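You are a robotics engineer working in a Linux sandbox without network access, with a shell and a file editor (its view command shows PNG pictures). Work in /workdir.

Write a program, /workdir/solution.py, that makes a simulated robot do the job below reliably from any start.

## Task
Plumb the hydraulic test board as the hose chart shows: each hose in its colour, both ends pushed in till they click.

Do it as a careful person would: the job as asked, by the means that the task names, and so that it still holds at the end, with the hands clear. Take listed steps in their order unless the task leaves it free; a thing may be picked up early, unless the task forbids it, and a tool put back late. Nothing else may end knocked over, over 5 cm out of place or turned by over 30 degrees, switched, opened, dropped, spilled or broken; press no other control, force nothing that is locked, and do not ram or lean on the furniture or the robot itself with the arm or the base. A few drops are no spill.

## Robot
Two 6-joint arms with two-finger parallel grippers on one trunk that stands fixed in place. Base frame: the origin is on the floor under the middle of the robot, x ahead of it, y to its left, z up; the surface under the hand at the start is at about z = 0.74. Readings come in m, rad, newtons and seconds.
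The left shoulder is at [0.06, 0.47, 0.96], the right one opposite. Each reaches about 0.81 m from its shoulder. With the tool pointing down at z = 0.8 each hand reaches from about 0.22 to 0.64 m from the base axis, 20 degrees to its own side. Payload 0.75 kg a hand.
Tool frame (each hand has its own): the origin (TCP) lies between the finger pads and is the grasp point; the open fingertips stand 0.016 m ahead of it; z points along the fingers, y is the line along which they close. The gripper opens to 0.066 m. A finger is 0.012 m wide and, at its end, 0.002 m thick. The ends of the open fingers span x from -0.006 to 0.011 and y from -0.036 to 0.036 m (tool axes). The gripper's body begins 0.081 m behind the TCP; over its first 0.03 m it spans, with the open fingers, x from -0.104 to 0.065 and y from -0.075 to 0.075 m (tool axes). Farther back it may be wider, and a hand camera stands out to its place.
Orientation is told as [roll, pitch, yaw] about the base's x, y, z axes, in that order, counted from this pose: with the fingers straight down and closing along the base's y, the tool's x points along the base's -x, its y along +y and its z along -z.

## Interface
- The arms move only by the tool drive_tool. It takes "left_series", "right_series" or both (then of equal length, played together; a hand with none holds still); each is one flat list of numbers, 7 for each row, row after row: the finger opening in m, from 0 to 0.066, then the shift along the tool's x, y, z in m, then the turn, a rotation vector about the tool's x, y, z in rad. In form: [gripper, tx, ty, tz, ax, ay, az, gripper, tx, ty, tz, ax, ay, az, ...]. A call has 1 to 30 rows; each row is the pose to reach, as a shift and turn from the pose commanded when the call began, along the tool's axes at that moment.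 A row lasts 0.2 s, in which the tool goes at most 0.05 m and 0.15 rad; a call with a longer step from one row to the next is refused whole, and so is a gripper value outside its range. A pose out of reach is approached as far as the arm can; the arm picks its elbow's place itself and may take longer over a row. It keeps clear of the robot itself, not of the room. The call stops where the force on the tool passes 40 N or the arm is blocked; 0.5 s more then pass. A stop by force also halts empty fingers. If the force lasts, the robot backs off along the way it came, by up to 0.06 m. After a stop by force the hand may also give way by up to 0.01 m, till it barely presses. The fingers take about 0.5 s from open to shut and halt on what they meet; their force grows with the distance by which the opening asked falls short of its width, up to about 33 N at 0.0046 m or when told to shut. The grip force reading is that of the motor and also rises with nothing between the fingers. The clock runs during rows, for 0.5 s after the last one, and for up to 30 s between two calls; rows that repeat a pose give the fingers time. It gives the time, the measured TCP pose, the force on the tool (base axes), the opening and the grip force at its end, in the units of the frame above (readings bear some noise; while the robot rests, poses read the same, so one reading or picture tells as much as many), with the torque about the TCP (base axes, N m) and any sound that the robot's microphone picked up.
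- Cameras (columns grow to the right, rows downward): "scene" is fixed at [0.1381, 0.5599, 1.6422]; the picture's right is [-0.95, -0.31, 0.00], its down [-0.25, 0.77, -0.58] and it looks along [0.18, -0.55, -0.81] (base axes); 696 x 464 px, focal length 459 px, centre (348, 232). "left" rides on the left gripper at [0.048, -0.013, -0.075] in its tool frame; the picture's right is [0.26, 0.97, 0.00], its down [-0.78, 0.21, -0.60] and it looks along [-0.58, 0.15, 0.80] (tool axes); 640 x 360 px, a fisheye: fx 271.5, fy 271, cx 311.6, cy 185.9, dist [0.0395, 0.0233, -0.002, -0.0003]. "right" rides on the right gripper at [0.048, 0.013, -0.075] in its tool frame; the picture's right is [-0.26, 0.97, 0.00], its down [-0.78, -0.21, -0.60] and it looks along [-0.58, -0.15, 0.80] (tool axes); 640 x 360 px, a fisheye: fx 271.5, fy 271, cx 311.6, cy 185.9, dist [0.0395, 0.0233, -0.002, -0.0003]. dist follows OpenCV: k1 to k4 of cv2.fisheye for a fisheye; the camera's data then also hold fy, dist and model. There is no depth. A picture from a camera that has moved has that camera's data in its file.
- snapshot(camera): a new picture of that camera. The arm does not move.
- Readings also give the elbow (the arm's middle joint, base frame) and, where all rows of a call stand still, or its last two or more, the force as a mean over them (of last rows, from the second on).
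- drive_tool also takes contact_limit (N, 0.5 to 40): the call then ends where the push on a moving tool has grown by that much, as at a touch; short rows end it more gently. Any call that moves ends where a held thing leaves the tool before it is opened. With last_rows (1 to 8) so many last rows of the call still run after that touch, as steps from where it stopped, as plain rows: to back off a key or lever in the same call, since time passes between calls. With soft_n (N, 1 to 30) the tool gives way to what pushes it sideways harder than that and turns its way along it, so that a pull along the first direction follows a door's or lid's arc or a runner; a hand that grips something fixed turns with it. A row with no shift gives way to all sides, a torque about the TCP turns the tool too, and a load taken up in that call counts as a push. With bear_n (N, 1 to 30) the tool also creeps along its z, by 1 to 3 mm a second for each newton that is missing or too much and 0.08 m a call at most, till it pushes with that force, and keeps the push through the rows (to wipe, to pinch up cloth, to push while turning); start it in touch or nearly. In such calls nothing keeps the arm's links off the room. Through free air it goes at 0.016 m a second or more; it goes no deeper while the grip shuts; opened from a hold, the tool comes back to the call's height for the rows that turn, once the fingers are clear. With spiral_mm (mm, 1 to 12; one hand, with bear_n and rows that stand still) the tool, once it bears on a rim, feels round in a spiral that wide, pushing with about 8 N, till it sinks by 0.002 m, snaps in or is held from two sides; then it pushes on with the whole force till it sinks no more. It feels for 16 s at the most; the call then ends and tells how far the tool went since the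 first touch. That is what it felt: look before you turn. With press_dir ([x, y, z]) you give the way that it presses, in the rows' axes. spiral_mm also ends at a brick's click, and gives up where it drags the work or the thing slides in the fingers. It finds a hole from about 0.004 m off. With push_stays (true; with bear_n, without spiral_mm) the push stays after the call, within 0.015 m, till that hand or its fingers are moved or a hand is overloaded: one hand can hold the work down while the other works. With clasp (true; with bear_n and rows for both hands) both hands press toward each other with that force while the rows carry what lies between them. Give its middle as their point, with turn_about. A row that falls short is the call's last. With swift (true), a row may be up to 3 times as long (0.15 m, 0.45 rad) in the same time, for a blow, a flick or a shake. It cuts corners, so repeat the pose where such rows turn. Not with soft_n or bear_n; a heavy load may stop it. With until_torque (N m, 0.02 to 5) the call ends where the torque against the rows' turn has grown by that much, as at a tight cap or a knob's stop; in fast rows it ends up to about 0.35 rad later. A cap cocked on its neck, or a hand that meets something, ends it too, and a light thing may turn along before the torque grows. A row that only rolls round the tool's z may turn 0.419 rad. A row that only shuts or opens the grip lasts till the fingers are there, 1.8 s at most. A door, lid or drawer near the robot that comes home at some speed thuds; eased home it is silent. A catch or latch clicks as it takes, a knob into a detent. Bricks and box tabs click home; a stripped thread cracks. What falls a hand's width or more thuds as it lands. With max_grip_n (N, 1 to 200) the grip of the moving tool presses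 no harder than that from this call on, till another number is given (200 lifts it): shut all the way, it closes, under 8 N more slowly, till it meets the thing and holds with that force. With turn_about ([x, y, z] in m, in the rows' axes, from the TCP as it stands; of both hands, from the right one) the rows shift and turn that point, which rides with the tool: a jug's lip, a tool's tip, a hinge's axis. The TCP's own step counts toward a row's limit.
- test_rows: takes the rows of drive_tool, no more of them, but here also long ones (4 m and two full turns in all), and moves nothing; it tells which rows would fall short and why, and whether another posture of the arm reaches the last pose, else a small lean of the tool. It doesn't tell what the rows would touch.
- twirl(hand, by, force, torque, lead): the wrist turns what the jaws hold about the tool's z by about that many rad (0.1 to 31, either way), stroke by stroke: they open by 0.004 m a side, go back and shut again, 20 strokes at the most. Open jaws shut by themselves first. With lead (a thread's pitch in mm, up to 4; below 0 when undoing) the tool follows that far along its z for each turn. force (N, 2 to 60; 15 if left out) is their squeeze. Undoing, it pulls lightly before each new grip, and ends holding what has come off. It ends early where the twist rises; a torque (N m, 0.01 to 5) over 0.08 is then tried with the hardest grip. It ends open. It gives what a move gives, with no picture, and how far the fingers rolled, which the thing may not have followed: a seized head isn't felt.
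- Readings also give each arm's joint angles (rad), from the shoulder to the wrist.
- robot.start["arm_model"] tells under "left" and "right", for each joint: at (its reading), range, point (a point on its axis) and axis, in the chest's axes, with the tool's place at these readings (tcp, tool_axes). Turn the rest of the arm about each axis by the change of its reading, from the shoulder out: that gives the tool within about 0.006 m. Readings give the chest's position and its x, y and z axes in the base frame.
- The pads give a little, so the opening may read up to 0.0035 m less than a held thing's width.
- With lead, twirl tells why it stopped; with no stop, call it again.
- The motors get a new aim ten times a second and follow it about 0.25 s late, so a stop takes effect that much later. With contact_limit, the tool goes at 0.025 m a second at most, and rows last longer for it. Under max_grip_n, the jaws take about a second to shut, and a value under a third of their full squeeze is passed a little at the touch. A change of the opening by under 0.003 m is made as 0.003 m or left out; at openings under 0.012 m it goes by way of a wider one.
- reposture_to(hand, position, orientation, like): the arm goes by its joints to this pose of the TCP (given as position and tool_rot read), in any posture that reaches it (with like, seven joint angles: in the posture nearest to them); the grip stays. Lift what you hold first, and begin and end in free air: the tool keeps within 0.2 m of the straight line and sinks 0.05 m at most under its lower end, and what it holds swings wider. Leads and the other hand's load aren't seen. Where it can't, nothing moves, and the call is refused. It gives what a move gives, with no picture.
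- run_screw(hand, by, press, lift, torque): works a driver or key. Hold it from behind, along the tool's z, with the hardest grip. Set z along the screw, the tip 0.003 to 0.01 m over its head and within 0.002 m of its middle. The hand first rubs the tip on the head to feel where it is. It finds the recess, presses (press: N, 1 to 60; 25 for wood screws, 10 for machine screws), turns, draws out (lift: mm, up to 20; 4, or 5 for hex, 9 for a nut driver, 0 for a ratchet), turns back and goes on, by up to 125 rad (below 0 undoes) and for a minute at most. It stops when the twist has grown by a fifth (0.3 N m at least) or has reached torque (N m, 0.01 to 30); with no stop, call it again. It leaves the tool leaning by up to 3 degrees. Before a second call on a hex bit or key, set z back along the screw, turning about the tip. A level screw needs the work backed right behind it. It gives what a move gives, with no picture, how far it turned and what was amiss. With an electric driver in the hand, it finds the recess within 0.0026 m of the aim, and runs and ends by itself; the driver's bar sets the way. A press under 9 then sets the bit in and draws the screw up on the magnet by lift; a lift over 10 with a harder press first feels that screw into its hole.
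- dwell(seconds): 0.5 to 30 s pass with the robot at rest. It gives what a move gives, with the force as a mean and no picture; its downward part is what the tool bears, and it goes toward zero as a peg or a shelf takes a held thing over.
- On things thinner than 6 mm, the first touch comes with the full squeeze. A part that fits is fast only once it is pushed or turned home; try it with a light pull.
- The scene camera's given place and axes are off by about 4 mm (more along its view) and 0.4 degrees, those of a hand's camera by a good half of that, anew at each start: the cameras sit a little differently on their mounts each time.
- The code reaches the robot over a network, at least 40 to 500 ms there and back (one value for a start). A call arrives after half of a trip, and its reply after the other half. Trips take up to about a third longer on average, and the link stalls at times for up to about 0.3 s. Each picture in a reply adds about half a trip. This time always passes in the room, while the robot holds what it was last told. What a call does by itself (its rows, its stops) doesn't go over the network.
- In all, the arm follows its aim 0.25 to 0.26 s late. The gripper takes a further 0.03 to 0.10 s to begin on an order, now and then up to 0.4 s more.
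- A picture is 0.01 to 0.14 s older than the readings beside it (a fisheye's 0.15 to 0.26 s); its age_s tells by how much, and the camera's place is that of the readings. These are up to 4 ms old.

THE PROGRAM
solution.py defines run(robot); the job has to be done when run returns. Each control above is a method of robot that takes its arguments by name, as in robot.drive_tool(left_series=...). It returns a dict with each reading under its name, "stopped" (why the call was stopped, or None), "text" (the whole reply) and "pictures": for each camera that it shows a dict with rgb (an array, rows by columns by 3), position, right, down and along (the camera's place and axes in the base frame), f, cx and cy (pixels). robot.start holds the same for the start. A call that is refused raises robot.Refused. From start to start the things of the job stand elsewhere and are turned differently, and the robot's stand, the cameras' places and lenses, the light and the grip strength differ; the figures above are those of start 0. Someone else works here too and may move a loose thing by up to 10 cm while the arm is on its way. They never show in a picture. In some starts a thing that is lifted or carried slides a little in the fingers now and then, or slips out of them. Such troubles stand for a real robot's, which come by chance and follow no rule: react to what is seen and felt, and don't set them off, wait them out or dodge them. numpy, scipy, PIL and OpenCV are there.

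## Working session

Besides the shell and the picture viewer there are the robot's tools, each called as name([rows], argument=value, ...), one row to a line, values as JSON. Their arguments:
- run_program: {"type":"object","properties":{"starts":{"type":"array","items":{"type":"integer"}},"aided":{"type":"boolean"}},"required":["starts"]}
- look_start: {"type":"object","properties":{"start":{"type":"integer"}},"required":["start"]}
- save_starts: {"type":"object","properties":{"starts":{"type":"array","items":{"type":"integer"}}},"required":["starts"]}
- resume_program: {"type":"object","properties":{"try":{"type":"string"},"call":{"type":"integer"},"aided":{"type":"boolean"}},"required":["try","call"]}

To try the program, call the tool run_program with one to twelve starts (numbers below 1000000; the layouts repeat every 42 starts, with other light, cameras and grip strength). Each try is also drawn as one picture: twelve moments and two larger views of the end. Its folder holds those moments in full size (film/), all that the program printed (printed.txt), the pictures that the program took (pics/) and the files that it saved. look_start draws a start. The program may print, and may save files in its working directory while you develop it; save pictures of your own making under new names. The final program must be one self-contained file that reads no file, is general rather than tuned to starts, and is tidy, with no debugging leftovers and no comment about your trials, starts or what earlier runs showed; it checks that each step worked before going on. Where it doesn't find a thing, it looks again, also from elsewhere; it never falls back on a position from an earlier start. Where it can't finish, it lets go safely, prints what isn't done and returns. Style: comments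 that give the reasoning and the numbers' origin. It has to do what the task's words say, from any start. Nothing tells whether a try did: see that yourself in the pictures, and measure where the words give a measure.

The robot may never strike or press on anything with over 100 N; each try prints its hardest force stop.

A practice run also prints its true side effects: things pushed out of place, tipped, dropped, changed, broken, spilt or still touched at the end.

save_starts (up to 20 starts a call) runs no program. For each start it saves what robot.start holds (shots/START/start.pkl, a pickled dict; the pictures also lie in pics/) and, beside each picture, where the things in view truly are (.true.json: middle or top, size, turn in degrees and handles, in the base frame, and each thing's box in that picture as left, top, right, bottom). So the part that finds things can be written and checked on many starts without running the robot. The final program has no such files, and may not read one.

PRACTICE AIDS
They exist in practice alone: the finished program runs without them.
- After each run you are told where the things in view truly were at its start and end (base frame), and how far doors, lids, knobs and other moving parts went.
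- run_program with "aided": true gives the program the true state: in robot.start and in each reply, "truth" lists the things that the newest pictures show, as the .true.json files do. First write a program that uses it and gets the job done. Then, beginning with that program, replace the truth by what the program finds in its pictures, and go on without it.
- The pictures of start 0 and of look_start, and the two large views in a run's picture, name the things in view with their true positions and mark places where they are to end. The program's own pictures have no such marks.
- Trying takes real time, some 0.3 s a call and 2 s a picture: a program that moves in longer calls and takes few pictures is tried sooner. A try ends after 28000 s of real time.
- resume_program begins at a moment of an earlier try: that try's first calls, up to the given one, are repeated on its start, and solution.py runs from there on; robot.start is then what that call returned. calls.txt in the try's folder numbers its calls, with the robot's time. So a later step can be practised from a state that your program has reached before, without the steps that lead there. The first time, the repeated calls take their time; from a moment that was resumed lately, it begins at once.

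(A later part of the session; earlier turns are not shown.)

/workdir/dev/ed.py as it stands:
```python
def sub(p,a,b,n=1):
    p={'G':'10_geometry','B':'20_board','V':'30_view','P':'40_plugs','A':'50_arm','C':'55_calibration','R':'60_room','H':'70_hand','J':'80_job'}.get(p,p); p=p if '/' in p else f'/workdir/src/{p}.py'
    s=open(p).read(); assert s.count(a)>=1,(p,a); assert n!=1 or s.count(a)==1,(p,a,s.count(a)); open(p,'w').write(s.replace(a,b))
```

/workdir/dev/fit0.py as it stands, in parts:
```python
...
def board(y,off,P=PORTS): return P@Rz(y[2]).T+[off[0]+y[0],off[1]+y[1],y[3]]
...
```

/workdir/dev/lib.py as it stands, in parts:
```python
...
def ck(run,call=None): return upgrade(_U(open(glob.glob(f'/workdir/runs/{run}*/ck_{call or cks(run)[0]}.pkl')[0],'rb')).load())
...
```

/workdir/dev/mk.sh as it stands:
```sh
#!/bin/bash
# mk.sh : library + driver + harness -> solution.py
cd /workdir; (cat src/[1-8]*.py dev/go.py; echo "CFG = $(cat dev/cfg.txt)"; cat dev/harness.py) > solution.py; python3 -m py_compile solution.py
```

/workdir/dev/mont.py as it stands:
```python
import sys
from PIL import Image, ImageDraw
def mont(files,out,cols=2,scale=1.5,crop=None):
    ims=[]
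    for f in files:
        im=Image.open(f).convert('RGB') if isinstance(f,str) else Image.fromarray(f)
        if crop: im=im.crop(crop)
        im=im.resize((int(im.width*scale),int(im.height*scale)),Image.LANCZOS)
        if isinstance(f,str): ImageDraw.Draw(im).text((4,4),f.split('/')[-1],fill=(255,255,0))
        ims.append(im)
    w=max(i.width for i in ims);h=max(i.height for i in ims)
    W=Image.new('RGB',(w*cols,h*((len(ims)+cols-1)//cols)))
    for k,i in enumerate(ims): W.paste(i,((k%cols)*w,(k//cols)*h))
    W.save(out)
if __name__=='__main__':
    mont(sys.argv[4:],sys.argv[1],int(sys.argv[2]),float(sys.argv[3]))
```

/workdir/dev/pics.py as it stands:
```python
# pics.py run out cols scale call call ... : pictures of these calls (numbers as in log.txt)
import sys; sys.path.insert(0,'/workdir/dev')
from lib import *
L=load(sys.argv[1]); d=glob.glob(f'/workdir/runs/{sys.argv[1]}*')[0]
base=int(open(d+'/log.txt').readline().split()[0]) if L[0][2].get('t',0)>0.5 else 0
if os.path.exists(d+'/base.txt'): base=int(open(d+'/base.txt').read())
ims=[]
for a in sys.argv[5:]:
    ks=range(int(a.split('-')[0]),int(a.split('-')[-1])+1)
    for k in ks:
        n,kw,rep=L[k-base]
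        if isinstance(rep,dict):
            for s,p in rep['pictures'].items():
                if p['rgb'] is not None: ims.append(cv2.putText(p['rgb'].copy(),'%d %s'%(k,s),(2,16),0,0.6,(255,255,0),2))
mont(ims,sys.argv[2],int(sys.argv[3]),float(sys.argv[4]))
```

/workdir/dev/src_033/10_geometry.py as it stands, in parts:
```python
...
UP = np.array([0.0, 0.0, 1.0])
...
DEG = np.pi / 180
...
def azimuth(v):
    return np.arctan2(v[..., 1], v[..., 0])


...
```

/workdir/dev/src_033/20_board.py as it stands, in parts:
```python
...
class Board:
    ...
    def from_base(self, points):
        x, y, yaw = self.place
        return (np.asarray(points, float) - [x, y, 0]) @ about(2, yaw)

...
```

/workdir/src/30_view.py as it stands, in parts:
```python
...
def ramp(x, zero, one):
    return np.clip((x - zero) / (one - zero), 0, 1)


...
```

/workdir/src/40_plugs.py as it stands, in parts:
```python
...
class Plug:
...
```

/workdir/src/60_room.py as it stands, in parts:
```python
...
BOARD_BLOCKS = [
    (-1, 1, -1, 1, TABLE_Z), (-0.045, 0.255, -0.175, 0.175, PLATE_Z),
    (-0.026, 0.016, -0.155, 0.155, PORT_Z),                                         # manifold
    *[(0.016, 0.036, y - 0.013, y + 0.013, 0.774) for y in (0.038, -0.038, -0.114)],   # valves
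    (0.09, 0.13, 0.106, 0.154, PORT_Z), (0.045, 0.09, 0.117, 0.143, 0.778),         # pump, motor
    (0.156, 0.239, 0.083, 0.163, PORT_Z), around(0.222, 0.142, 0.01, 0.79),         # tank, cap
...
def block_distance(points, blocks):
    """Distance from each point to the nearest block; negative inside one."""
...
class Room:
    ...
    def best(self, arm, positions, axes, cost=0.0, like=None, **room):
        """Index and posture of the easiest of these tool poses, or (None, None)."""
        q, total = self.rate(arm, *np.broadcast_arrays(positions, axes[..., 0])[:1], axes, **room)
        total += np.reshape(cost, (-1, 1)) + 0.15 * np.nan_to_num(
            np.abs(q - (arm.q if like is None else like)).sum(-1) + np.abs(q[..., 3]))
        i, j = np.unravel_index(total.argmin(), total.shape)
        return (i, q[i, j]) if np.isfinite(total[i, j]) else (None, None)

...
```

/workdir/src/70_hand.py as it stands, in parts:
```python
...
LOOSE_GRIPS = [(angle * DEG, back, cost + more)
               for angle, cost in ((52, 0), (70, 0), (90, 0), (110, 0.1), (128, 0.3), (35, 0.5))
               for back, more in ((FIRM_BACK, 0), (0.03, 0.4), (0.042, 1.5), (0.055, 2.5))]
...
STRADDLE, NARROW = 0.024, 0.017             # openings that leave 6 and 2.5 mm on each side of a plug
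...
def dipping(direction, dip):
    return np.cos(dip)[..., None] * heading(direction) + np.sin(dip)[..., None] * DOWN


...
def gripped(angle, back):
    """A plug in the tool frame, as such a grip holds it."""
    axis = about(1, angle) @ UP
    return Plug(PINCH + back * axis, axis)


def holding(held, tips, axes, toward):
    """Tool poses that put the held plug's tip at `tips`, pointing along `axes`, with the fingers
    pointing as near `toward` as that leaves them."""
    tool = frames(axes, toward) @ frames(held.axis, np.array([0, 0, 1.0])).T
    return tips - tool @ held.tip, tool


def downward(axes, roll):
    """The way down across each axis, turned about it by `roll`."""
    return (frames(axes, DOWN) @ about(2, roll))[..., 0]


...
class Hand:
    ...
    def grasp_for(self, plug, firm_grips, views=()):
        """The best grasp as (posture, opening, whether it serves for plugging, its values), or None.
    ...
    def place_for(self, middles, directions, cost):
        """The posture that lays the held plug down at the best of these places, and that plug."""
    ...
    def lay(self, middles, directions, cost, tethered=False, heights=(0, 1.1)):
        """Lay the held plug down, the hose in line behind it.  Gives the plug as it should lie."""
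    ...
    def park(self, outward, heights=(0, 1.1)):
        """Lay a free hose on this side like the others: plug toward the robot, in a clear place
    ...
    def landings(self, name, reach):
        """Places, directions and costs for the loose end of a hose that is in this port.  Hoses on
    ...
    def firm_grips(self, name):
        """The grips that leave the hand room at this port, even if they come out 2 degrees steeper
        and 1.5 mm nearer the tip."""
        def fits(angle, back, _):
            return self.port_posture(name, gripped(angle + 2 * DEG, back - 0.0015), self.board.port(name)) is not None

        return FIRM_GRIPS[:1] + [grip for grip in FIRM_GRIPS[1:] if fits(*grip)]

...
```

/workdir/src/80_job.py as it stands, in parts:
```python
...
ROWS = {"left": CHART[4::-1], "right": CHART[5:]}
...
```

```bash
cd /workdir/dev; cat m8.py; cat lib.py | head -60
```

```text
from lib import *
job=ck('035_start8',543); h=job.hands[0]; job.room.trailing=None
ax=dipping(np.array(2*DEG),np.array(5*DEG)); p=Plug(np.array([0.589,-0.037,0.759])+0.018*ax,ax)
g=h.grasp_for(p,h.firm_grips('tank')); print(g and (g[0].round(2),g[1:]))
import glob,pickle,time,os,sys
from PIL import Image
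exec(''.join(open(f).read() for f in sorted(glob.glob('/workdir/src/[1-8]*.py'))))
from mont import mont
np.set_printoptions(precision=4,suppress=True,linewidth=200)
def load(run):
    d=glob.glob(f'/workdir/runs/{run}*')[0]; L=pickle.load(open(d+'/log.pkl','rb')); by={}
    for f in sorted(glob.glob(d+'/pics/*.png')):
        im=np.array(Image.open(f).convert('RGB')); by[int(im.astype(np.int64).sum())]=im
    for n,kw,rep in L:
        if isinstance(rep,dict):
            for p in rep['pictures'].values(): p['rgb']=by.get(p['rgb'])
    return L
class Stub: pass
def all_views(run,state,start=None):
    L=load(run); r=Stub(); r.start=start or L[0][2]; arms=[Arm(r,'left'),Arm(r,'right')]
    for a,e in zip(arms,state['e']): a.errors=e
    out=[]
    for k,(n,kw,rep) in enumerate(L):
        if not isinstance(rep,dict): continue
        for a in arms:
            if 'left_position' in rep: a.note(rep)
        for a in arms:
            if a.side in rep['pictures'] and rep['pictures'][a.side]['rgb'] is not None:
                v=a.view_of(rep['pictures'][a.side]); v.call=k; v.poses={x.side:x.pose for x in arms}; v.truth=rep.get('truth'); out.append(v)
    return out
def rect(v,origin,ex,ey,xr,yr,step,grid=0.02,gamma=0.5):
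    xs=np.arange(*xr,step); ys=np.arange(*yr,step)[::-1]
    P=origin+xs[None,:,None]*ex+ys[:,None,None]*ey
    im=cv2.remap(v.rgb,v.project(P).astype(np.float32),None,cv2.INTER_CUBIC); im=(255*(im/255.)**gamma).astype(np.uint8).copy()
    for g in np.arange(np.ceil(xr[0]/grid),xr[1]/grid):
        c=int(round((g*grid-xr[0])/step)); im[::3,min(c,im.shape[1]-1)]=(255,0,0); cv2.putText(im,'%d'%round(g*grid*1000),(c,10),0,0.35,(0,0,255))
    for g in np.arange(np.ceil(yr[0]/grid),yr[1]/grid):
        c=int(round((ys[0]-g*grid)/step)); im[min(max(c,0),len(im)-1),::3]=(255,0,0); cv2.putText(im,'%d'%round(g*grid*1000),(0,c),0,0.35,(0,0,255))
    return im
class _U(pickle.Unpickler):
    def persistent_load(s,k): return Stub() if k=='robot' else globals()[k]
exec('def upgrade'+open('/workdir/dev/harness.py').read().split('def upgrade')[1])
def cks(run): return sorted(int(f.split('ck_')[1][:-4]) for f in glob.glob(f'/workdir/runs/{run}*/ck_*'))
def ck(run,call=None): return upgrade(_U(open(glob.glob(f'/workdir/runs/{run}*/ck_{call or cks(run)[0]}.pkl')[0],'rb')).load())
def views(run):
    job=ck(run); V=all_views(run,{'e':[h.arm.errors for h in job.hands]})
    for v in V: v.gains=job.hands[v.arm.side=='right'].arm.gains
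    return job,{v.call:v for v in V}
def log(*a): pass
def show(p): return 'mid %s az %.1f dip %.1f s %.2f'%(p.middle.round(4),azimuth(p.axis)/DEG,-np.arcsin(p.axis[2])/DEG,p.score)
def overlay(v,plug,scale=7,half=48):
    c=v.project(plug.middle).astype(int); x0,y0=c-half
    M=np.array([[scale,0,-x0*scale+scale/2],[0,scale,-y0*scale+scale/2]],float)
    im=cv2.warpAffine(v.rgb,M,(2*half*scale,2*half*scale),flags=cv2.INTER_CUBIC); im=(255*(im/255.)**0.7).astype(np.uint8)
    F=frames(plug.axis,UP+[1e-3,0,0])
    for s,r in ((0,0.0003),(0.002,NIPPLE_R),(NIPPLE_END,COLLAR_R),(COLLAR_END,COLLAR_R),(COLLAR_END,BODY_R),(BODY_END,BODY_R),(PLUG_LENGTH,0.003)):
        for a in np.arange(6)*60*DEG+30*DEG+plug.roll:
            p=v.project(plug.at(s)+r*(np.cos(a)*F[:,0]+np.sin(a)*F[:,1]))@M[:,:2].T+M[:,2]; cv2.circle(im,tuple(p.astype(int)),2,(0,255,255) if np.cos(a)>-0.1 else (255,0,255),-1)
    return im
```

```bash
cd /workdir/dev; python3 - <<'P'
from ed import sub
sub('H',"3 * ramp(local[:, 0], -0.02, -0.06))","3 * ramp(local[:, 0], 0.005, -0.04))")
P
cat > n1.py <<'P'
from lib import *
for run,call in (('036_start9',186),('036_start14',178),('034_start17',None)):
  job=ck(run,call); room=job.room; room.trailing=None
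  for side,rows in ROWS.items():
    h=job.hands[side=='right']; h.lumps=np.zeros((0,3))
    for i,(c,a,b) in enumerate(rows):
        room.seated={n:r[0] for r in (rows[:i]+(ROWS['left'] if side=='right' else [])) for n in r[1:]}; room.seated[a]=c
        out=[]
        for ang,back,_ in LOOSE_GRIPS:
            for flip in (0,1):
                g=gripped(ang,back)
                if flip: g=Plug(g.tip*[-1,1,1],g.axis*[-1,1,1])
                h.held=g; m,d,cost=h.landings(a,0.21); q,p=h.place_for(m,d,cost)
                if q is None: out.append('%d/%d/%d'%(round(ang/DEG),back*1000,flip))
                else:
                    if not (h.grasp_for(p,h.firm_grips(b)) or [0,0,0])[2]: out.append('(%d/%d/%d)'%(round(ang/DEG),back*1000,flip))
        print(run,job.board.place.round(2),a,' '.join(out),flush=True)
P
time timeout 570 python3 n1.py
```

```text
036_start9 [ 0.3   0.01 -0.01] 3 (52/55/0) (70/42/1) (70/55/0) (70/55/1) (90/23/1) (90/30/0) (90/30/1) (90/42/1) (90/55/0) (90/55/1) (110/55/0) (110/55/1) (128/42/0) (35/23/0) (35/30/0) 35/42/0 (35/42/1) 35/55/0 (35/55/1)
036_start9 [ 0.3   0.01 -0.01] 2 35/23/0 35/30/0 35/42/0 35/55/0
036_start9 [ 0.3   0.01 -0.01] 1 35/23/0 35/30/0 35/42/0 35/55/0
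036_start9 [ 0.3   0.01 -0.01] T 35/23/0 35/30/0 35/42/0 35/55/0
036_start9 [ 0.3   0.01 -0.01] P 35/42/0 35/55/0
036_start9 [ 0.3   0.01 -0.01] 4 35/23/0 35/30/0 35/42/0 35/55/0
036_start9 [ 0.3   0.01 -0.01] 5 35/23/0 35/30/0 35/42/0 35/55/0
036_start9 [ 0.3   0.01 -0.01] 6 35/42/0 35/55/0
036_start14 [0.35 0.07 0.01] 3 (52/55/0) (35/23/0) (35/30/0) 35/42/0 35/55/0
036_start14 [0.35 0.07 0.01] 2 35/23/0 35/30/0 35/42/0 35/55/0
036_start14 [0.35 0.07 0.01] 1 35/23/0 35/30/0 35/42/0 35/55/0
036_start14 [0.35 0.07 0.01] T 35/23/0 35/30/0 35/42/0 35/55/0
036_start14 [0.35 0.07 0.01] P 35/42/0 35/55/0
036_start14 [0.35 0.07 0.01] 4 35/23/0 35/30/0 35/42/0 35/55/0
036_start14 [0.35 0.07 0.01] 5 35/23/0 35/30/0 35/42/0 35/55/0
036_start14 [0.35 0.07 0.01] 6 35/42/0 35/55/0
034_start17 [ 0.4  -0.04  0.  ] 3 35/23/0 (35/23/1) 35/30/0 (35/30/1) 35/42/0 (35/42/1) 35/55/0 35/55/1
034_start17 [ 0.4  -0.04  0.  ] 2 35/23/0 35/30/0 35/42/0 35/55/0
034_start17 [ 0.4  -0.04  0.  ] 1 35/23/0 35/30/0 35/42/0 35/55/0
034_start17 [ 0.4  -0.04  0.  ] T 35/23/0 35/30/0 35/42/0 35/55/0
034_start17 [ 0.4  -0.04  0.  ] P 35/42/0 35/55/0
034_start17 [ 0.4  -0.04  0.  ] 4 35/23/0 35/30/0 35/42/0 35/55/0
034_start17 [ 0.4  -0.04  0.  ] 5 35/23/0 35/30/0 35/42/0 35/55/0
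034_start17 [ 0.4  -0.04  0.  ] 6 35/42/0 35/55/0
real	2m58.609s
user	2m52.889s
sys	0m1.596s
```

```bash
cd /workdir/dev; python3 - <<'P'
from ed import sub
sub('H',"""        positions, tools = holding(self.held, tips, axes, downward(axes, roll))
        for lift in (0.001, 0.004, 0.008, 0.016, 0.03, 0.045):      # where the fingers have no room lower down
            index, posture = self.room.best(self.arm, positions + lift * UP, tools, extra,
                                            opening=STRADDLE, finger_room=0)
""","""        # Where the hand has no room to lay it flat, it lets go a little higher up, or tip first.
        for lift, dip in ((0.001, 0), (0.004, 0), (0.008, 0), (0.016, 0), (0.03, 0), (0.01, 30), (0.045, 0), (0.03, 45)):
            tilted = dipping(azimuth(axes), dip * DEG)
            poses = holding(self.held, tips + lift * UP, tilted, downward(tilted, roll))
            index, posture = self.room.best(self.arm, *poses, extra, opening=STRADDLE, finger_room=0)
""")
sub('H',"""        plug = self.lay(*self.landings(anchor, 0.21), tethered=True) if anchor else self.park(0.29)
""","""        if anchor:
            middles, directions, cost = self.landings(anchor, 0.21)
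            clear = block_distance(self.board.from_base(middles), BOARD_BLOCKS[2:]) > 0.025     # room for the fingers
            plug = self.lay(middles[clear], directions[clear], cost[clear], tethered=True)
        else:
            plug = self.park(0.29)
""")
P
sed -i 's/h.held=g; m,d,cost=h.landings(a,0.21); q,p=h.place_for(m,d,cost)/h.held=g; m,d,cost=h.landings(a,0.21); k=block_distance(h.board.from_base(m),BOARD_BLOCKS[2:])>0.025; q,p=h.place_for(m[k],d[k],cost[k])/' n1.py
time timeout 570 python3 n1.py
```

```text
036_start9 [ 0.3   0.01 -0.01] 3 (52/55/1) (70/42/1) (70/55/0) (90/23/1) (90/30/0) (90/30/1) (90/42/1) (90/55/0) (90/55/1) (110/55/0) (110/55/1) (128/42/0)
036_start9 [ 0.3   0.01 -0.01] 2 
036_start9 [ 0.3   0.01 -0.01] 1 
036_start9 [ 0.3   0.01 -0.01] T 
036_start9 [ 0.3   0.01 -0.01] P 
036_start9 [ 0.3   0.01 -0.01] 4 
036_start9 [ 0.3   0.01 -0.01] 5 
036_start9 [ 0.3   0.01 -0.01] 6 
036_start14 [0.35 0.07 0.01] 3 
036_start14 [0.35 0.07 0.01] 2 
036_start14 [0.35 0.07 0.01] 1 
036_start14 [0.35 0.07 0.01] T 
036_start14 [0.35 0.07 0.01] P 
036_start14 [0.35 0.07 0.01] 4 
036_start14 [0.35 0.07 0.01] 5 
036_start14 [0.35 0.07 0.01] 6 
034_start17 [ 0.4  -0.04  0.  ] 3 
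034_start17 [ 0.4  -0.04  0.  ] 2 
034_start17 [ 0.4  -0.04  0.  ] 1 
034_start17 [ 0.4  -0.04  0.  ] T 
034_start17 [ 0.4  -0.04  0.  ] P 
034_start17 [ 0.4  -0.04  0.  ] 4 
034_start17 [ 0.4  -0.04  0.  ] 5 
034_start17 [ 0.4  -0.04  0.  ] 6 
real	3m10.969s
user	3m5.820s
sys	0m0.656s
```

```bash
cd /workdir; echo "{'limit':2300}" > dev/cfg.txt; bash dev/mk.sh
```

```text
(no output)
```

run_program(starts=[11,15], aided=true)

```text
start 11: the program ran to its end; ended at 1622 s after 820 calls; force stops 3, the hardest at 40 N; side effects: none; picture: runs/038_start11/film.png
truly, at the start (base frame, m): red hose middle [0.405, 0.179, 0.743]; red hose end middle [0.259, 0.181, 0.746], turned -90.0 degrees; red hose end middle [0.552, 0.18, 0.746], turned -90.0 degrees; blue hose middle [0.462, -0.332, 0.743]; blue hose end middle [0.315, -0.336, 0.746], turned -88.0 degrees; blue hose end middle [0.608, -0.324, 0.746], turned -88.0 degrees; yellow hose middle [0.41, 0.222, 0.743]; yellow hose end middle [0.264, 0.222, 0.746], turned -91.0 degrees; yellow hose end middle [0.556, 0.218, 0.746], turned -91.0 degrees; yellow hose middle [0.401, -0.363, 0.743]; yellow hose end middle [0.255, -0.37, 0.746], turned -88.0 degrees; yellow hose end middle [0.547, -0.36, 0.746], turned -88.0 degrees; green hose middle [0.471, 0.283, 0.743]; green hose end middle [0.325, 0.274, 0.746], turned -86.0 degrees; green hose end middle [0.616, 0.296, 0.746], turned -86.0 degrees; green hose middle [0.409, -0.248, 0.743]
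truly, at the end (base frame, m): red hose middle [0.344, 0.074, 0.812]; red hose end middle [0.3, 0.097, 0.789], turned -158.0 degrees; red hose end middle [0.41, 0.094, 0.789], turned -149.0 degrees; blue hose middle [0.381, 0.044, 0.822]; blue hose end middle [0.3, 0.059, 0.789], turned 156.0 degrees; blue hose end middle [0.48, 0.07, 0.789], turned -44.0 degrees; yellow hose middle [0.37, 0.013, 0.826]; yellow hose end middle [0.3, -0.017, 0.789], turned -143.0 degrees; yellow hose end middle [0.454, -0.001, 0.789], turned -104.0 degrees; yellow hose middle [0.349, 0.018, 0.824]; yellow hose end middle [0.3, 0.021, 0.789], turned -177.0 degrees; yellow hose end middle [0.385, -0.001, 0.789], turned -135.0 degrees; green hose middle [0.331, -0.095, 0.802]; green hose end middle [0.3, -0.055, 0.789], turned -57.0 degrees; green hose end middle [0.385, -0.081, 0.789], turned -66.0 degrees; green hose middle [0.381, -0.068, 0.852]
All hoses are in, and each end has clicked.

start 15: the program ran to its end; ended at 1679 s after 751 calls; force stops 0; side effects: none; picture: runs/038_start15/film.png
truly, at the start (base frame, m): red hose middle [0.41, 0.222, 0.743]; red hose end middle [0.264, 0.224, 0.746], turned -90.0 degrees; red hose end middle [0.556, 0.224, 0.746], turned -91.0 degrees; blue hose middle [0.397, -0.289, 0.743]; blue hose end middle [0.25, -0.291, 0.746], turned -88.0 degrees; blue hose end middle [0.543, -0.283, 0.746], turned -88.0 degrees; yellow hose middle [0.501, 0.305, 0.744]; yellow hose end middle [0.364, 0.256, 0.746], turned -72.0 degrees; yellow hose end middle [0.641, 0.348, 0.746], turned -74.0 degrees; yellow hose middle [0.455, -0.324, 0.743]; yellow hose end middle [0.31, -0.309, 0.746], turned -97.0 degrees; yellow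 hose end middle [0.6, -0.343, 0.746], turned -97.0 degrees; green hose middle [0.423, 0.275, 0.746]; green hose end middle [0.285, 0.319, 0.746], turned -97.0 degrees; green hose end middle [0.547, 0.2, 0.746], turned -126.0 degrees; green hose middle [0.475, -0.217, 0.743]
truly, at the end (base frame, m): red hose middle [0.35, 0.107, 0.83]; red hose end middle [0.3, 0.147, 0.789], turned -146.0 degrees; red hose end middle [0.41, 0.144, 0.789], turned -85.0 degrees; blue hose middle [0.385, 0.091, 0.833]; blue hose end middle [0.3, 0.109, 0.789], turned -140.0 degrees; blue hose end middle [0.48, 0.119, 0.789], turned -76.0 degrees; yellow hose middle [0.386, 0.02, 0.849]; yellow hose end middle [0.3, 0.033, 0.789], turned -138.0 degrees; yellow hose end middle [0.455, 0.048, 0.789], turned 75.0 degrees; yellow hose middle [0.347, 0.037, 0.859]; yellow hose end middle [0.3, 0.071, 0.789], turned -126.0 degrees; yellow hose end middle [0.385, 0.049, 0.789], turned -13.0 degrees; green hose middle [0.352, -0.028, 0.863]; green hose end middle [0.3, -0.005, 0.789], turned -137.0 degrees; green hose end middle [0.385, -0.031, 0.789], turned 16.0 degrees; green hose middle [0.385, -0.034, 0.856]
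All hoses are in, and each end has clicked.
```

```bash
cd /workdir; bash dev/brief.sh 038_start11; echo; bash dev/brief.sh 038_start15
```

```text
 <18 left [ 0.8 -0.3  1.1 -1.5 -0.7 -0.1  0.8 -1.9 -1.  -0.1 -0.   0.   0.4 -0.1  2.3] [ 0.2984 -0.0354  0.0055] [1> <35 right [ 0.5 -0.2 -0.2  0.3 -1.1 -1.1  0.4  0.2  0.3  0.1 -0.3 -0.  -0.4 -0.2 -2.1] [ 0.3008 -0.034   0.0101] [> <36 [0.23 0.09 0.25 0.32 0.2  0.34 0.41 0.29 0.13 0.16 0.18 0.19 0.13 0.25]>
42 92s passes [('white', 'left'), ('blue', 'right'), ('yellow', 'right')]:
42 92s give white left: pick[dip0 s0.81 th69.8 b23.8 n1.4 w12.1] laid
60 128s receive white right: cl? pick[dip7 s0.57 th90.3 b23.3 n3.8 w12.1] laid
80 176s give blue right: pick[dip0 s0.73 th90.8 b23.0 n3.0 w12.1] laid
98 211s receive blue left: pick[dip1 s0.67 th89.4 b22.5 n2.3 w12.1] laid
117 253s give yellow right: pick[dip1 s0.75 th70.5 b22.3 n2.8 w12.1] laid
135 286s receive yellow left: pick[dip-2 s0.64 th88.9 b22.1 n2.1 w12.1] laid
160 337s passes []:
160 337s plug green 3 : <166 crowded 0> <166 crowded 0> LOOSE pick[dip0 s0.70 th90.0 b23.8 n0.1 w12.1] laid
177 366s plug green 3 : <181 crowded 0> <181 crowded 0> LOOSE pick[dip1 s0.71 th89.7 b22.8 n-0.1 w12.1] laid
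192 391s plug green 3 : pick[dip0 s0.54 th51.2 b23.2 n0.8 w11.5] az-90 t(1.4,5.2,0.3) t(1.8,0.0,-2.1) SNAP push(-10.0)
214 429s plug green stick base @3: ? pick[dip10 s0.81 th68.3 b23.2 n-1.2 w10.9] az-95 t(0.7,5.8,0.7) t(0.4,1.0,0.5) t(3.3,0.5,-1.9) SNAP push(-10.0)
243 489s plug yellow 2 : pick[dip1 s0.75 th51.5 b23.4 n0.1 w12.1] az-85 t(0.8,5.7,-0.4) t(0.9,0.4,-2.3) SNAP push(-10.1)
269 537s plug yellow boom rod @2: ? LOOSE MOVED pick[dip-2 s0.55 th-90.8 b56.4 n0.3 w2.5] laid
292 593s plug yellow boom rod @2: pick[dip3 s0.79 th57.1 b22.0 n2.3 w12.1] az-75 t(1.8,5.9,0.0) t(0.8,0.4,-2.7) SNAP push(-9.8)
316 639s plug yellow 1 : L <324 TROUBLE 6.1040 3> LOOSE pick[dip33 s0.64 th-52.2 b57.0 n-0.4 w1.9] <332 TROUBLE 4.7882 3> STOP@333 <333 MISS [-0.62  0.29 -0.37 -0.02  0.15 -2.91]> STOP@335 <335 MISS [-0.57  0.28 -0.45  0.    0.22 -2.76]> POP laid
340 689s plug yellow 1 : pick[dip7 s0.77 th53.1 b22.9 n2.5 w10.9] az-85 t(0.4,7.2,0.6) t(0.8,0.4,-1.7) SNAP push(-9.2)
364 735s plug yellow boom base @1: ? LOOSE pick[dip2 s0.79 th90.4 b23.3 n-0.3 w12.1] laid
385 776s plug yellow boom base @1: pick[dip0 s0.55 th56.8 b24.9 n-0.4 w12.1] az-95 slide11.5 laid
406 812s plug yellow boom base @1: cl? ? pick[dip30 s0.70 th52.7 b23.9 n4.4 w11.5] az-100 t(0.7,7.5,-0.0) t(0.7,0.6,-3.7) SNAP push(-10.1)
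434 867s inspect left:
440 879s plug yellow boom rod @2: ? ? LOOSE pick[dip-4 s0.65 th-90.0 b24.8 n-0.6 w10.9] laid
459 921s plug yellow boom rod @2: <463 TROUBLE 4.7246 3> pick[dip18 s0.80 th51.7 b24.6 n1.9 w10.9] az-75 t(0.1,7.5,-0.2) t(0.3,0.3,-3.7) SNAP push(-9.2)
483 968s plug blue T : pick[dip0 s0.80 th52.2 b23.9 n0.6 w12.1] az-85 t(1.2,7.5,-0.2) t(1.0,0.2,-2.3) SNAP push(-9.3)
509 1014s plug blue tank @T: ? pick[dip6 s0.82 th70.0 b24.9 n2.1 w11.8] az-75 t(0.6,6.3,-0.2) t(0.7,0.2,-3.9) SNAP push(-9.8)
535 1068s plug red P : pick[dip-0 s0.79 th57.3 b24.8 n-0.2 w12.1] az-95 t(1.0,6.4,-0.1) t(1.1,0.5,-3.6) SNAP push(-9.2)
561 1116s plug red pump @P: ? pick[dip-1 s0.81 th60.9 b26.3 n0.9 w12.1] az-85 t(1.0,6.5,0.5) t(1.1,0.6,-2.0) SNAP push(-9.8)
589 1174s plug green 4 : pick[dip-1 s0.78 th52.0 b24.6 n-0.3 w12.1] az75 t(1.9,-5.9,-0.2) t(1.3,-0.4,-2.8) SNAP push(-10.0)
613 1217s plug green stick rod @4: ? pick[dip25 s0.75 th52.5 b22.7 n4.3 w12.1] az85 t(0.5,-6.7,-0.1) t(0.1,-0.2,-4.1) SNAP push(-9.5)
640 1275s plug white 5 : pick[dip2 s0.81 th51.9 b22.3 n-0.0 w12.1] az80 t(0.7,-6.2,-0.5) t(1.5,-0.5,-2.9) SNAP push(-9.6)
666 1324s plug white bucket base @5: ? pick[dip8 s0.61 th52.2 b23.6 n3.4 w10.5] az65 t(1.4,-6.7,0.7) t(1.6,0.6,0.8) t(-0.0,-0.4,-2.0) push(-3.9) rock(-5.8) rock(-5.8) slide-3.0 laid
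701 1400s plug white bucket base @5: pick[dip7 s0.81 th51.9 b22.0 n2.6 w11.8] az65 t(1.0,-6.7,0.1) t(1.0,-0.5,-3.7) push(-5.8) STOP@722 rock(-6.4) rock(-6.2) slide-2.0 laid
732 1455s plug white bucket base @5: pick[dip8 s0.81 th52.1 b21.8 n2.9 w12.1] az65 t(1.3,-7.1,-0.3) t(1.2,-0.2,-3.7) SNAP push(-9.2)
753 1488s plug white 6 : pick[dip4 s0.83 th51.9 b23.6 n2.1 w12.1] az85 t(1.0,-7.1,0.1) t(0.7,-0.5,-3.7) SNAP push(-9.0)
779 1536s plug white bucket rod @6: ? pick[dip5 s0.83 th69.1 b21.9 n0.8 w12.1] az85 t(0.5,-6.5,0.2) t(0.2,-0.3,-3.9) push(-7.9) SNAP rock(-12.9)
810 1601s inspect left:
815 1612s inspect right: <820 END> <820 real 3518 cpu 85>

 <18 left [-0.1  0.2  0.1  3.9 -1.8 -1.7 -0.2  1.8 -0.2  0.1  0.  -0.   0.  -0.   0.7] [0.3142 0.0219 0.0207] [0.93> <35 right [ 0.4  0.6  0.4 -2.8  0.2 -4.3  1.3 -0.8 -1.4  0.1  0.1 -0.   0.4  1.3  1.2] [ 0.3002  0.0131 -0.0096] [> <36 [0.15 0.19 0.24 0.17 0.33 0.3  0.22 0.28 0.41 0.38 0.58 0.45 0.42]>
42 100s passes [('white', 'left'), ('blue', 'right'), ('yellow', 'right')]:
42 100s give white left: pick[dip2 s0.89 th90.0 b22.1 n2.6 w12.2] laid
60 139s receive white right: cl? pick[dip8 s0.53 th87.4 b24.5 n3.3 w12.2] laid
80 191s give blue right: pick[dip-1 s0.65 th70.7 b24.1 n1.0 w12.2] laid
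98 233s receive blue left: pick[dip4 s0.73 th87.5 b22.1 n2.7 w12.2] laid
117 278s give yellow right: pick[dip-0 s0.66 th90.1 b24.6 n3.3 w12.2] laid
135 323s receive yellow left: pick[dip4 s0.70 th91.6 b21.5 n1.6 w12.2] laid
160 380s passes [('white', 'left')]:
160 380s give white left: L L L L L cl? L cl? L L L L L L L L L L
205 479s receive white right: <209 on board 0 0 ['mid [ 0.3905 -0.1011  0.7934] az -138 dip 36 s 0.39', 'mid [0.2903 0.0726 0.7988] az -173 dip 5> <211 on board 0 0.1000 ['mid [ 0.3866 -0.1126  0.7886] az 170 dip 0 s 0.41', 'mid [ 0.3034 -0.0369  0.7995] az -113> <213 on board 0 -0.1000 ['mid [ 0.3168 -0.1528  0.762 ] az 6 dip 15 s 0.43', 'mid [0.3048 0.0976 0.8015] az 107 dip> <215 on board 0.1000 0 ['mid [0.684  0.1018 0.7469] az 90 dip -5 s 0.43', 'mid [0.6827 0.1572 0.7487] az -62 dip 9 > <217 on board 0 0 ['mid [0.3051 0.0763 0.7994] az -112 dip 44 s 0.39', 'mid [ 0.2849 -0.0541  0.7965] az -72 dip 23> <219 on board 0 0.1000 ['mid [ 0.3894 -0.1113  0.7984] az -179 dip 56 s 0.41', 'mid [ 0.3049 -0.0008  0.7921] az -1> <221 on board 0 -0.1000 ['mid [ 0.3173 -0.1569  0.7588] az 9 dip 16 s 0.45', 'mid [0.3047 0.146  0.7994] az -156 di> <223 on board 0.1000 0 ['mid [0.6638 0.1466 0.7527] az -116 dip 12 s 0.48', 'mid [0.6798 0.1528 0.7594] az -74 dip >
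230 530s passes [('white', 'left')]:
230 530s give white left: L L cl? L L cl? L cl? L <259 crowded 0> L L L L L L L L L L
283 654s receive white right: <287 on board 0 0 ['mid [0.2889 0.0722 0.7987] az -172 dip 53 s 0.36', 'mid [ 0.2827 -0.0491  0.7995] az 83 dip 60 > <289 on board 0 0.1000 ['mid [ 0.3046 -0.0051  0.7934] az -121 dip -31 s 0.42', 'mid [ 0.3876 -0.1112  0.8001] az -> <291 on board 0 -0.1000 ['mid [ 0.3143 -0.1245  0.7826] az 10 dip 10 s 0.45', 'mid [0.3045 0.1456 0.8025] az -152 d> <293 on board 0.1000 0 ['mid [0.6833 0.1558 0.7564] az -71 dip 28 s 0.48', 'mid [0.6835 0.1019 0.7473] az 90 dip -6> <295 on board 0 0 ['mid [0.3048 0.0767 0.7976] az -118 dip 45 s 0.42', 'mid [ 0.4097 -0.1287  0.7544] az -180 dip -> <297 on board 0 0.1000 ['mid [ 0.3895 -0.1114  0.7977] az -179 dip 57 s 0.41', 'mid [ 0.2896 -0.1231  0.7975] az 35> <299 on board 0 -0.1000 ['mid [ 0.3146 -0.1221  0.7846] az 9 dip 10 s 0.44', 'mid [0.3041 0.0631 0.7991] az 112 dip> <301 on board 0.1000 0 ['mid [0.685  0.1019 0.7478] az 88 dip -9 s 0.43', 'mid [0.661  0.1486 0.7571] az -79 dip 27>
302 692s plug green 3 : pick[dip-0 s0.84 th52.6 b24.3 n0.5 w12.2] az-80 t(1.2,6.3,0.5) t(1.3,-0.3,-1.8) SNAP push(-9.3)
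326 737s plug green stick base @3: ? pick[dip37 s0.73 th52.3 b22.4 n2.3 w12.2] az-100 t(1.0,7.8,1.0) t(1.1,-0.0,-2.7) SNAP push(-9.6)
352 794s plug yellow 2 : pick[dip1 s0.83 th51.9 b21.8 n1.2 w12.2] az-80 t(1.8,6.9,0.8) t(1.9,-0.4,-0.9) SNAP push(-9.1)
380 851s plug yellow boom rod @2: ? pick[dip29 s0.74 th53.2 b23.7 n3.9 w12.2] az-75 t(2.5,7.0,0.5) t(2.3,-2.5,0.5) t(1.8,1.1,0.4) t(1.0,1.8,0.4) t(2.0,0.1,0.3) t(2.0,1.1,0.3) t(-1.2,0.7,0.4) t(-0.8,-2.3,0.6) t(-1.1,0.5,0.4) t(4.0,-0.1,-1.8) SNAP push(-9.3)
413 933s plug yellow 1 : pick[dip6 s0.81 th52.3 b23.2 n0.5 w12.2] az-80 t(3.5,5.3,0.9) t(2.1,-0.3,-1.8) SNAP push(-9.7)
439 986s plug yellow boom base @1: ? pick[dip19 s0.78 th52.3 b24.4 n5.0 w10.8] az-100 t(0.3,6.7,0.4) t(1.2,0.0,-3.0) SNAP push(-9.1)
464 1043s plug blue T : pick[dip3 s0.77 th52.9 b20.2 n-0.4 w12.2] az-80 t(1.8,6.2,-0.5) t(1.0,-0.0,-2.9) SNAP push(-10.0)
492 1099s plug blue tank @T: ? pick[dip2 s0.74 th53.4 b21.6 n-1.8 w12.2] az-80 t(1.6,6.2,-0.1) t(0.6,-0.1,-4.1) SNAP push(-9.9)
519 1161s plug red P : pick[dip0 s0.83 th51.5 b22.0 n0.6 w12.2] az-85 t(2.2,6.7,-0.3) t(2.7,-0.2,-2.3) SNAP push(-9.2)
547 1220s plug red pump @P: ? pick[dip2 s0.84 th52.3 b24.2 n-0.8 w12.2] az-85 <561 TROUBLE 4.0655 1> t(0.8,7.4,0.4) t(-0.7,4.2,0.7) t(1.3,-0.3,-1.3) SNAP push(-9.8)
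576 1288s plug green 4 : pick[dip-0 s0.75 th52.2 b23.9 n0.7 w12.2] az80 t(3.8,-6.8,-0.2) t(1.4,0.2,-0.1) t(0.2,-0.1,-2.8) push(-6.3) SNAP rock(-10.6)
602 1342s plug green stick rod @4: ? pick[dip7 s0.68 th63.9 b24.1 n4.3 w10.8] az90 t(-0.6,-5.2,-0.5) t(-1.2,0.1,-4.8) SNAP push(-9.6)
628 1406s plug white 5 : pick[dip-1 s0.65 th52.8 b23.6 n0.0 w12.2] az80 t(0.5,-5.7,0.1) t(1.7,-0.4,-3.8) SNAP push(-10.0)
654 1460s plug white bucket base @5: ? pick[dip4 s0.71 th52.1 b23.2 n-1.0 w12.2] az65 t(1.7,-6.7,-0.0) t(0.7,0.5,-3.5) push(-5.5) SNAP rock(-10.6)
683 1526s plug white 6 : L pick[dip0 s0.67 th52.4 b24.4 n0.0 w12.2] az90 t(1.5,-7.6,-0.3) t(0.4,0.2,-4.2) SNAP push(-9.6)
711 1583s plug white bucket rod @6: ? pick[dip2 s0.72 th57.1 b23.8 n3.3 w12.2] az85 <725 TROUBLE 4.2557 3> t(0.8,-5.6,0.1) t(0.3,-1.2,0.1) t(2.1,-0.7,-0.1) t(-3.7,-0.2,-3.6) SNAP push(-9.6)
741 1655s inspect left:
746 1667s inspect right: <751 END> <751 real 3196 cpu 109>
```

```bash
cd /workdir; awk '$1>=269 && $1<=345' runs/038_start11/log.txt | grep -v "tap \|rings" | cut -c1-330; python3 dev/pics.py 038_start11 v/a.png 3 0.7 318-332
```

```text
269 537s   ck
269 537s == plug yellow boom rod anchor 2
274 549s  loose end? ['mid [0.3345 0.0989 0.7573] az 113 dip 8 s 0.72[true [ 0.5 -0.9  1.7] dip 0]', 'mid [0.3537 0.1621 0.7516] az 99 dip 19 s 0.66[true [ 1.3 -1.1 -0.6] dip 27]']
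279 566s   close look mid [0.3344 0.0993 0.7595] az 112 dip -1 s 0.68 [true [ 0.6 -1.3 -0.5] dip 0]
282 578s   above mid [0.3344 0.0992 0.7593] az 112 dip -2 s 0.61 now 0.43 LOOSE [90. 55.  0.  1.  2.] 0.0240 [-0.95  0.77  1.39  0.    1.01 -2.92]
287 585s   picked mid [0.3344 0.0993 0.7594] az 111 dip -2 s 0.55 [true [ 0.6 -1.3 -0.4] dip 0] miss [ 0.4  2.9 -2.9] theta -90.8 back 56.4 n 0.3 y 0.5 w 0.0025
292 593s   laid mid [0.3204 0.194  0.7461] az 85 dip -0 s 1.00 [-0.88  0.55  1.88 -0.02  0.7  -2.35]
292 593s   ck
292 593s == plug yellow boom rod anchor 2
297 606s   close look mid [0.3176 0.2014 0.7456] az 89 dip 4 s 0.76 [true [ 1.4 -1.4  1.4] dip 4]
299 611s   above mid [0.3176 0.2014 0.7457] az 89 dip 4 s 0.78 now 0.78 firm [57. 24.  0.  0.  2.] 0.0240 [-0.98  0.74  1.62  0.3   1.23  0.44]
304 617s   picked mid [0.3175 0.2014 0.7457] az 89 dip 3 s 0.79 [true [ 1.5 -1.4  1.3] dip 4] miss [-0.9  2.2 -1.1] theta 57.1 back 22.0 n 2.3 y 2.4 w 0.0121
305 618s   port boom rod az -75 [-0.7   0.79  1.61  1.28 -0.52 -0.88]
310 628s   hold: slide 0.0 score 0.39 w 0.0121 [true [-0.5 -3.4  0.2] dip 88]
313 636s HEARD snap
313 636s   push   tip 1.3 0.3 -9.8 [-5.4  3.5 27.2]
316 639s   ck
316 639s == plug yellow 1 anchor None
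320 647s  near ends yellow []
322 649s  lookout 0.0600 0.2200 ['mid [ 0.3367 -0.086   0.759 ] az -121 dip 13 s 0.78', 'mid [0.3473 0.152  0.7512] az 118 dip 29 s 0.69', 'mid [ 0.3592 -0.0546  0.765 ] az -49 dip 51 s 0.61', 'mid [0.4225 0.0153 0.784 ] az 4 dip 3 s 0.52']
324 656s TROUBLE 6.1040 3
326 661s   close look mid [ 0.3337 -0.1045  0.7636] az -49 dip 33 s 0.69 [true [-0.7 -2.5 -0.6] dip 33]
328 666s   above mid [ 0.3336 -0.1042  0.7639] az -50 dip 33 s 0.67 now 0.56 LOOSE [52. 55.  0.  1.  0.] 0.0240 [-1.15  1.08  0.68  0.03  1.3  -0.29]
331 670s   picked mid [ 0.3336 -0.1041  0.764 ] az -49 dip 33 s 0.64 [true [ 0.4 -2.9 -1. ] dip 33] miss [ 0.8 -1.4 -1. ] theta -52.2 back 57.0 n -0.4 y 0.4 w 0.0019
332 671s TROUBLE 4.7882 3
333 674s STOPPED left joints allow a turn about the tool's z of: [3.316, -2.793] | stops so far: 1, the hardest at 40 N | stopped in row 9 (left hand): the force on the tool passed its limit at 40 N (the readings are 
333 674s MISS [-0.62  0.29 -0.37 -0.02  0.15 -2.91]
335 676s STOPPED left joints allow a turn about the tool's z of: [3.142, -2.793] | stops so far: 2, the hardest at 40 N | stopped in row 3 (left hand): the force on the tool passed its limit at 40 N (the readings are 
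335 676s MISS [-0.57  0.28 -0.45  0.    0.22 -2.76]
336 678s   dangle mid [ 0.3851 -0.016   0.9812] az -49 dip 35 s 1.00 [-0.48  0.44  1.14  0.06  1.45  2.65]
337 685s HEARD pop
340 689s   laid mid [0.268  0.2456 0.7461] az -179 dip -0 s 1.00 [-0.53  0.73  1.71 -0.33  1.31  2.79]
340 689s   ck
340 689s == plug yellow 1 anchor None
344 699s   close look mid [0.2767 0.2146 0.7471] az 180 dip 8 s 0.72 [true [ 1.3 -1.6  0.9] dip 8]
```

View /workdir/v/a.png

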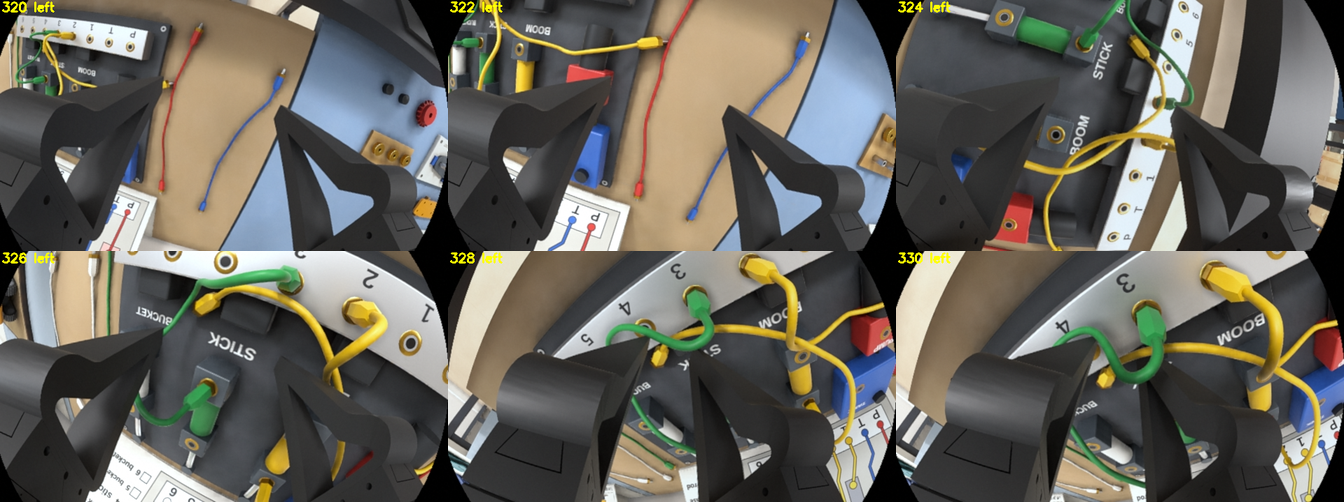

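```bash
cd /workdir; awk '$1>=117 && $1<=269' runs/038_start11/log.txt | grep -v "tap \|rings\|hold\|push\|ck$" | cut -c1-260; python3 dev/pics.py 038_start11 v/a.png 3 0.7 156-162 192-196 215-219 244-248 270-277
```

```text
117 253s == give yellow right
119 255s  near ends yellow ['mid [ 0.2593 -0.3675  0.7464] az -178 dip 1 s 0.67']
123 262s   close look mid [ 0.2594 -0.3676  0.7452] az -178 dip 1 s 0.71 [true [-4.4 -2.4  0.8] dip 0]
125 264s   above mid [ 0.2595 -0.3677  0.7455] az -178 dip 1 s 0.74 now 0.77 LOOSE [70. 24.  0.  0.  2.] 0.0240 [0.37 0.37 2.33 0.15 0.76 0.21]
128 268s   picked mid [ 0.2595 -0.3677  0.7457] az -178 dip 1 s 0.75 [true [-4.5 -2.3  0.3] dip 0] miss [1.  0.6 0.7] theta 70.5 back 22.3 n 2.8 y 0.8 w 0.0121
130 274s   dangle mid [ 0.2967 -0.1573  0.9603] az 91 dip 20 s 1.00 [ 0.92  0.14  1.68 -0.01  1.33  2.48]
134 281s   laid mid [0.295  0.0459 0.7861] az 91 dip -0 s 1.00 [1.08 0.73 1.39 0.24 0.73 2.48]
135 286s == receive yellow left
142 301s   close look mid [0.2936 0.0455 0.7858] az 93 dip -2 s 0.61 [true [-0.6 -1.5  0.2] dip 0]
144 307s   above mid [0.293  0.0458 0.7855] az 94 dip -3 s 0.62 now 0.66 LOOSE [90. 24.  0.  0.  4.] 0.0240 [-1.08  0.7   1.42  0.01  1.05  0.44]
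147 311s   picked mid [0.293  0.0455 0.7858] az 94 dip -2 s 0.64 [true [ 0.  -1.5  0.2] dip 0] miss [-1.  -1.4 -2.5] theta 88.9 back 22.1 n 2.1 y -0.7 w 0.0121
149 318s   dangle mid [0.4708 0.2875 0.9606] az -179 dip 20 s 1.00 [-0.49  0.15  1.72  0.19  0.99 -0.58]
153 325s   laid mid [0.2675 0.2856 0.7461] az -179 dip -0 s 1.00 [-0.71  0.32  2.37 -0.03  0.47 -0.69]
156 330s  near ends blue ['mid [0.2684 0.3233 0.7457] az -178 dip 1 s 0.76']
156 330s  near ends green ['mid [0.3231 0.2757 0.7454] az -177 dip 1 s 0.71']
156 330s  near ends red ['mid [0.26   0.1822 0.7466] az 166 dip 1 s 0.74']
156 330s  near ends white ['mid [0.1704 0.328  0.7462] az -84 dip 1 s 0.35']
156 330s  near ends yellow ['mid [0.2638 0.2236 0.747 ] az -179 dip 1 s 0.71', 'mid [0.2679 0.2854 0.7463] az 180 dip 2 s 0.72', 'mid [0.3223 0.2783 0.7469] az -166 dip 2 s 0.52', 'mid [0.3035 0.2812 0.7456] az -170 dip -1 s 0.35', 'mid [0.426  0.2715 0.7458] 
159 335s  near ends blue []
159 335s  near ends green ['mid [ 0.2663 -0.2532  0.7459] az -169 dip -0 s 0.75']
159 335s  near ends red []
159 335s  near ends white ['mid [ 0.3227 -0.2723  0.7471] az -180 dip 3 s 0.72', 'mid [ 0.3317 -0.3941  0.7476] az 164 dip 4 s 0.70']
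159 335s  near ends yellow []
160 337s == passes []
160 337s == plug green 3 anchor None
162 340s  near ends green ['mid [0.3228 0.2757 0.7451] az -177 dip 0 s 0.72']
166 346s   close look mid [0.3225 0.2763 0.7437] az -176 dip -0 s 0.69 [true [ 2.5 -2.3  2.3] dip 0]
166 346s   crowded 0
166 346s   crowded 0
168 350s   above mid [0.3227 0.2763 0.744 ] az -176 dip 0 s 0.70 now 0.73 LOOSE [90. 24.  0.  0.  0.] 0.0240 [-0.63  0.41  2.18 -0.    0.55 -0.7 ]
171 354s   picked mid [0.3229 0.2762 0.7441] az -176 dip 0 s 0.70 [true [ 2.1 -2.2  1.9] dip 0] miss [-0.6 -0.2 -0.1] theta 90.0 back 23.8 n 0.1 y 0.3 w 0.0121
173 359s   dangle mid [0.5685 0.2085 0.958 ] az -179 dip 20 s 1.00 [-0.53  0.58  1.04  0.19  1.22 -0.58]
177 366s   laid mid [0.3684 0.2067 0.7461] az -179 dip -0 s 1.00 [-0.7   0.56  1.85 -0.    0.73 -0.71]
177 366s == plug green 3 anchor None
181 372s   close look mid [0.3678 0.2043 0.7437] az 175 dip 0 s 0.68 [true [ 1.2 -2.3  2.3] dip 1]
181 372s   crowded 0
181 372s   crowded 0
183 376s   above mid [0.3679 0.2043 0.7439] az 174 dip 0 s 0.72 now 0.78 LOOSE [90. 24.  0.  0.  0.] 0.0240 [-0.71  0.57  1.85  0.    0.72 -0.62]
186 380s   picked mid [0.3681 0.2042 0.7441] az 174 dip 1 s 0.71 [true [ 0.9 -2.2  1.9] dip 1] miss [ 0.4  0.1 -0.5] theta 89.7 back 22.8 n -0.1 y 0.4 w 0.0121
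188 384s   dangle mid [0.5295 0.2497 0.9604] az -180 dip 20 s 1.00 [-0.5   0.37  1.38  0.19  1.09 -0.58]
192 391s   laid mid [0.328  0.2462 0.7461] az -179 dip -0 s 1.00 [-0.69  0.44  2.09 -0.01  0.61 -0.69]
192 391s == plug green 3 anchor None
196 398s   close look mid [0.3261 0.2467 0.746 ] az 170 dip -1 s 0.70 [true [ 1.9 -2.7  1. ] dip 0]
198 401s   above mid [0.3261 0.2465 0.7457] az 171 dip -1 s 0.60 now 0.46 firm [52. 24.  0.  0.  0.] 0.0240 [-0.55  0.82  1.53 -0.24  1.44 -0.27]
201 405s   picked mid [0.3259 0.2462 0.7448] az 172 dip 0 s 0.54 [true [ 2.1 -2.2  2.2] dip 0] miss [ 0.6 -0.4  1.4] theta 51.2 back 23.2 n 0.8 y 0.0 w 0.0115
202 406s   landing [0.329 0.115 0.746]
203 409s   dangle mid [0.2084 0.1671 0.9688] az 170 dip 20 s 1.00 [-0.96  0.13  1.72 -0.23  1.53 -0.76]
203 409s   port 3 az -90 [-0.98  0.69  1.75  1.37 -0.46 -0.95]
211 426s HEARD snap
214 429s == plug green stick base anchor 3
218 439s  loose end? ['mid [0.3257 0.1327 0.7612] az 111 dip 8 s 0.71[true [ 1.3 -1.7 -2.2] dip 9]', 'mid [0.3303 0.109  0.7567] az -94 dip -2 s 0.43[true [-3.3 22.   2.3] dip 9]']
223 453s   close look mid [0.3258 0.1332 0.7583] az 112 dip 8 s 0.79 [true [ 1.2 -2.2  0.7] dip 9]
225 458s   above mid [0.3258 0.1332 0.7582] az 111 dip 8 s 0.81 now 0.82 firm [70. 24. 15.  0.  0.] 0.0240 [-0.83  0.76  1.44 -0.16  1.24  0.5 ]
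230 465s   picked mid [0.3258 0.133  0.7583] az 112 dip 10 s 0.81 [true [ 1.2 -2.   0.7] dip 9] miss [-2.1 -0.8 -0.1] theta 68.3 back 23.2 n -1.2 y -1.3 w 0.0109
231 466s   port stick base az -95 [-0.79  0.95  1.41  1.33 -0.81 -0.83]
240 486s HEARD snap
243 489s == plug yellow 2 anchor None
247 498s  near ends yellow ['mid [0.2636 0.221  0.7472] az 176 dip 1 s 0.71', 'mid [0.4275 0.2303 0.746 ] az 4 dip 0 s 0.32']
251 505s   close look mid [0.263  0.221  0.7443] az 175 dip -0 s 0.72 [true [ 2.  -2.   1.7] dip 0]
253 509s   above mid [0.2632 0.2209 0.7445] az 175 dip 0 s 0.74 now 0.78 firm [52. 24.  0.  0.  0.] 0.0240 [-0.66  0.72  1.76 -0.36  1.27 -0.36]
256 513s   picked mid [0.2632 0.2209 0.7446] az 175 dip 1 s 0.75 [true [ 1.8 -1.9  1.4] dip 0] miss [ 0.1 -0.4 -0.4] theta 51.5 back 23.4 n 0.1 y -0.1 w 0.0121
257 514s   landing [0.34  0.15  0.746]
258 517s   dangle mid [0.2203 0.1912 0.9695] az 175 dip 20 s 1.00 [-0.89  0.07  1.79 -0.23  1.51 -0.77]
258 517s   port 2 az -85 [-0.95  0.61  1.93  1.09 -0.46 -0.7 ]
266 534s HEARD snap
269 537s == plug yellow boom rod anchor 2
```

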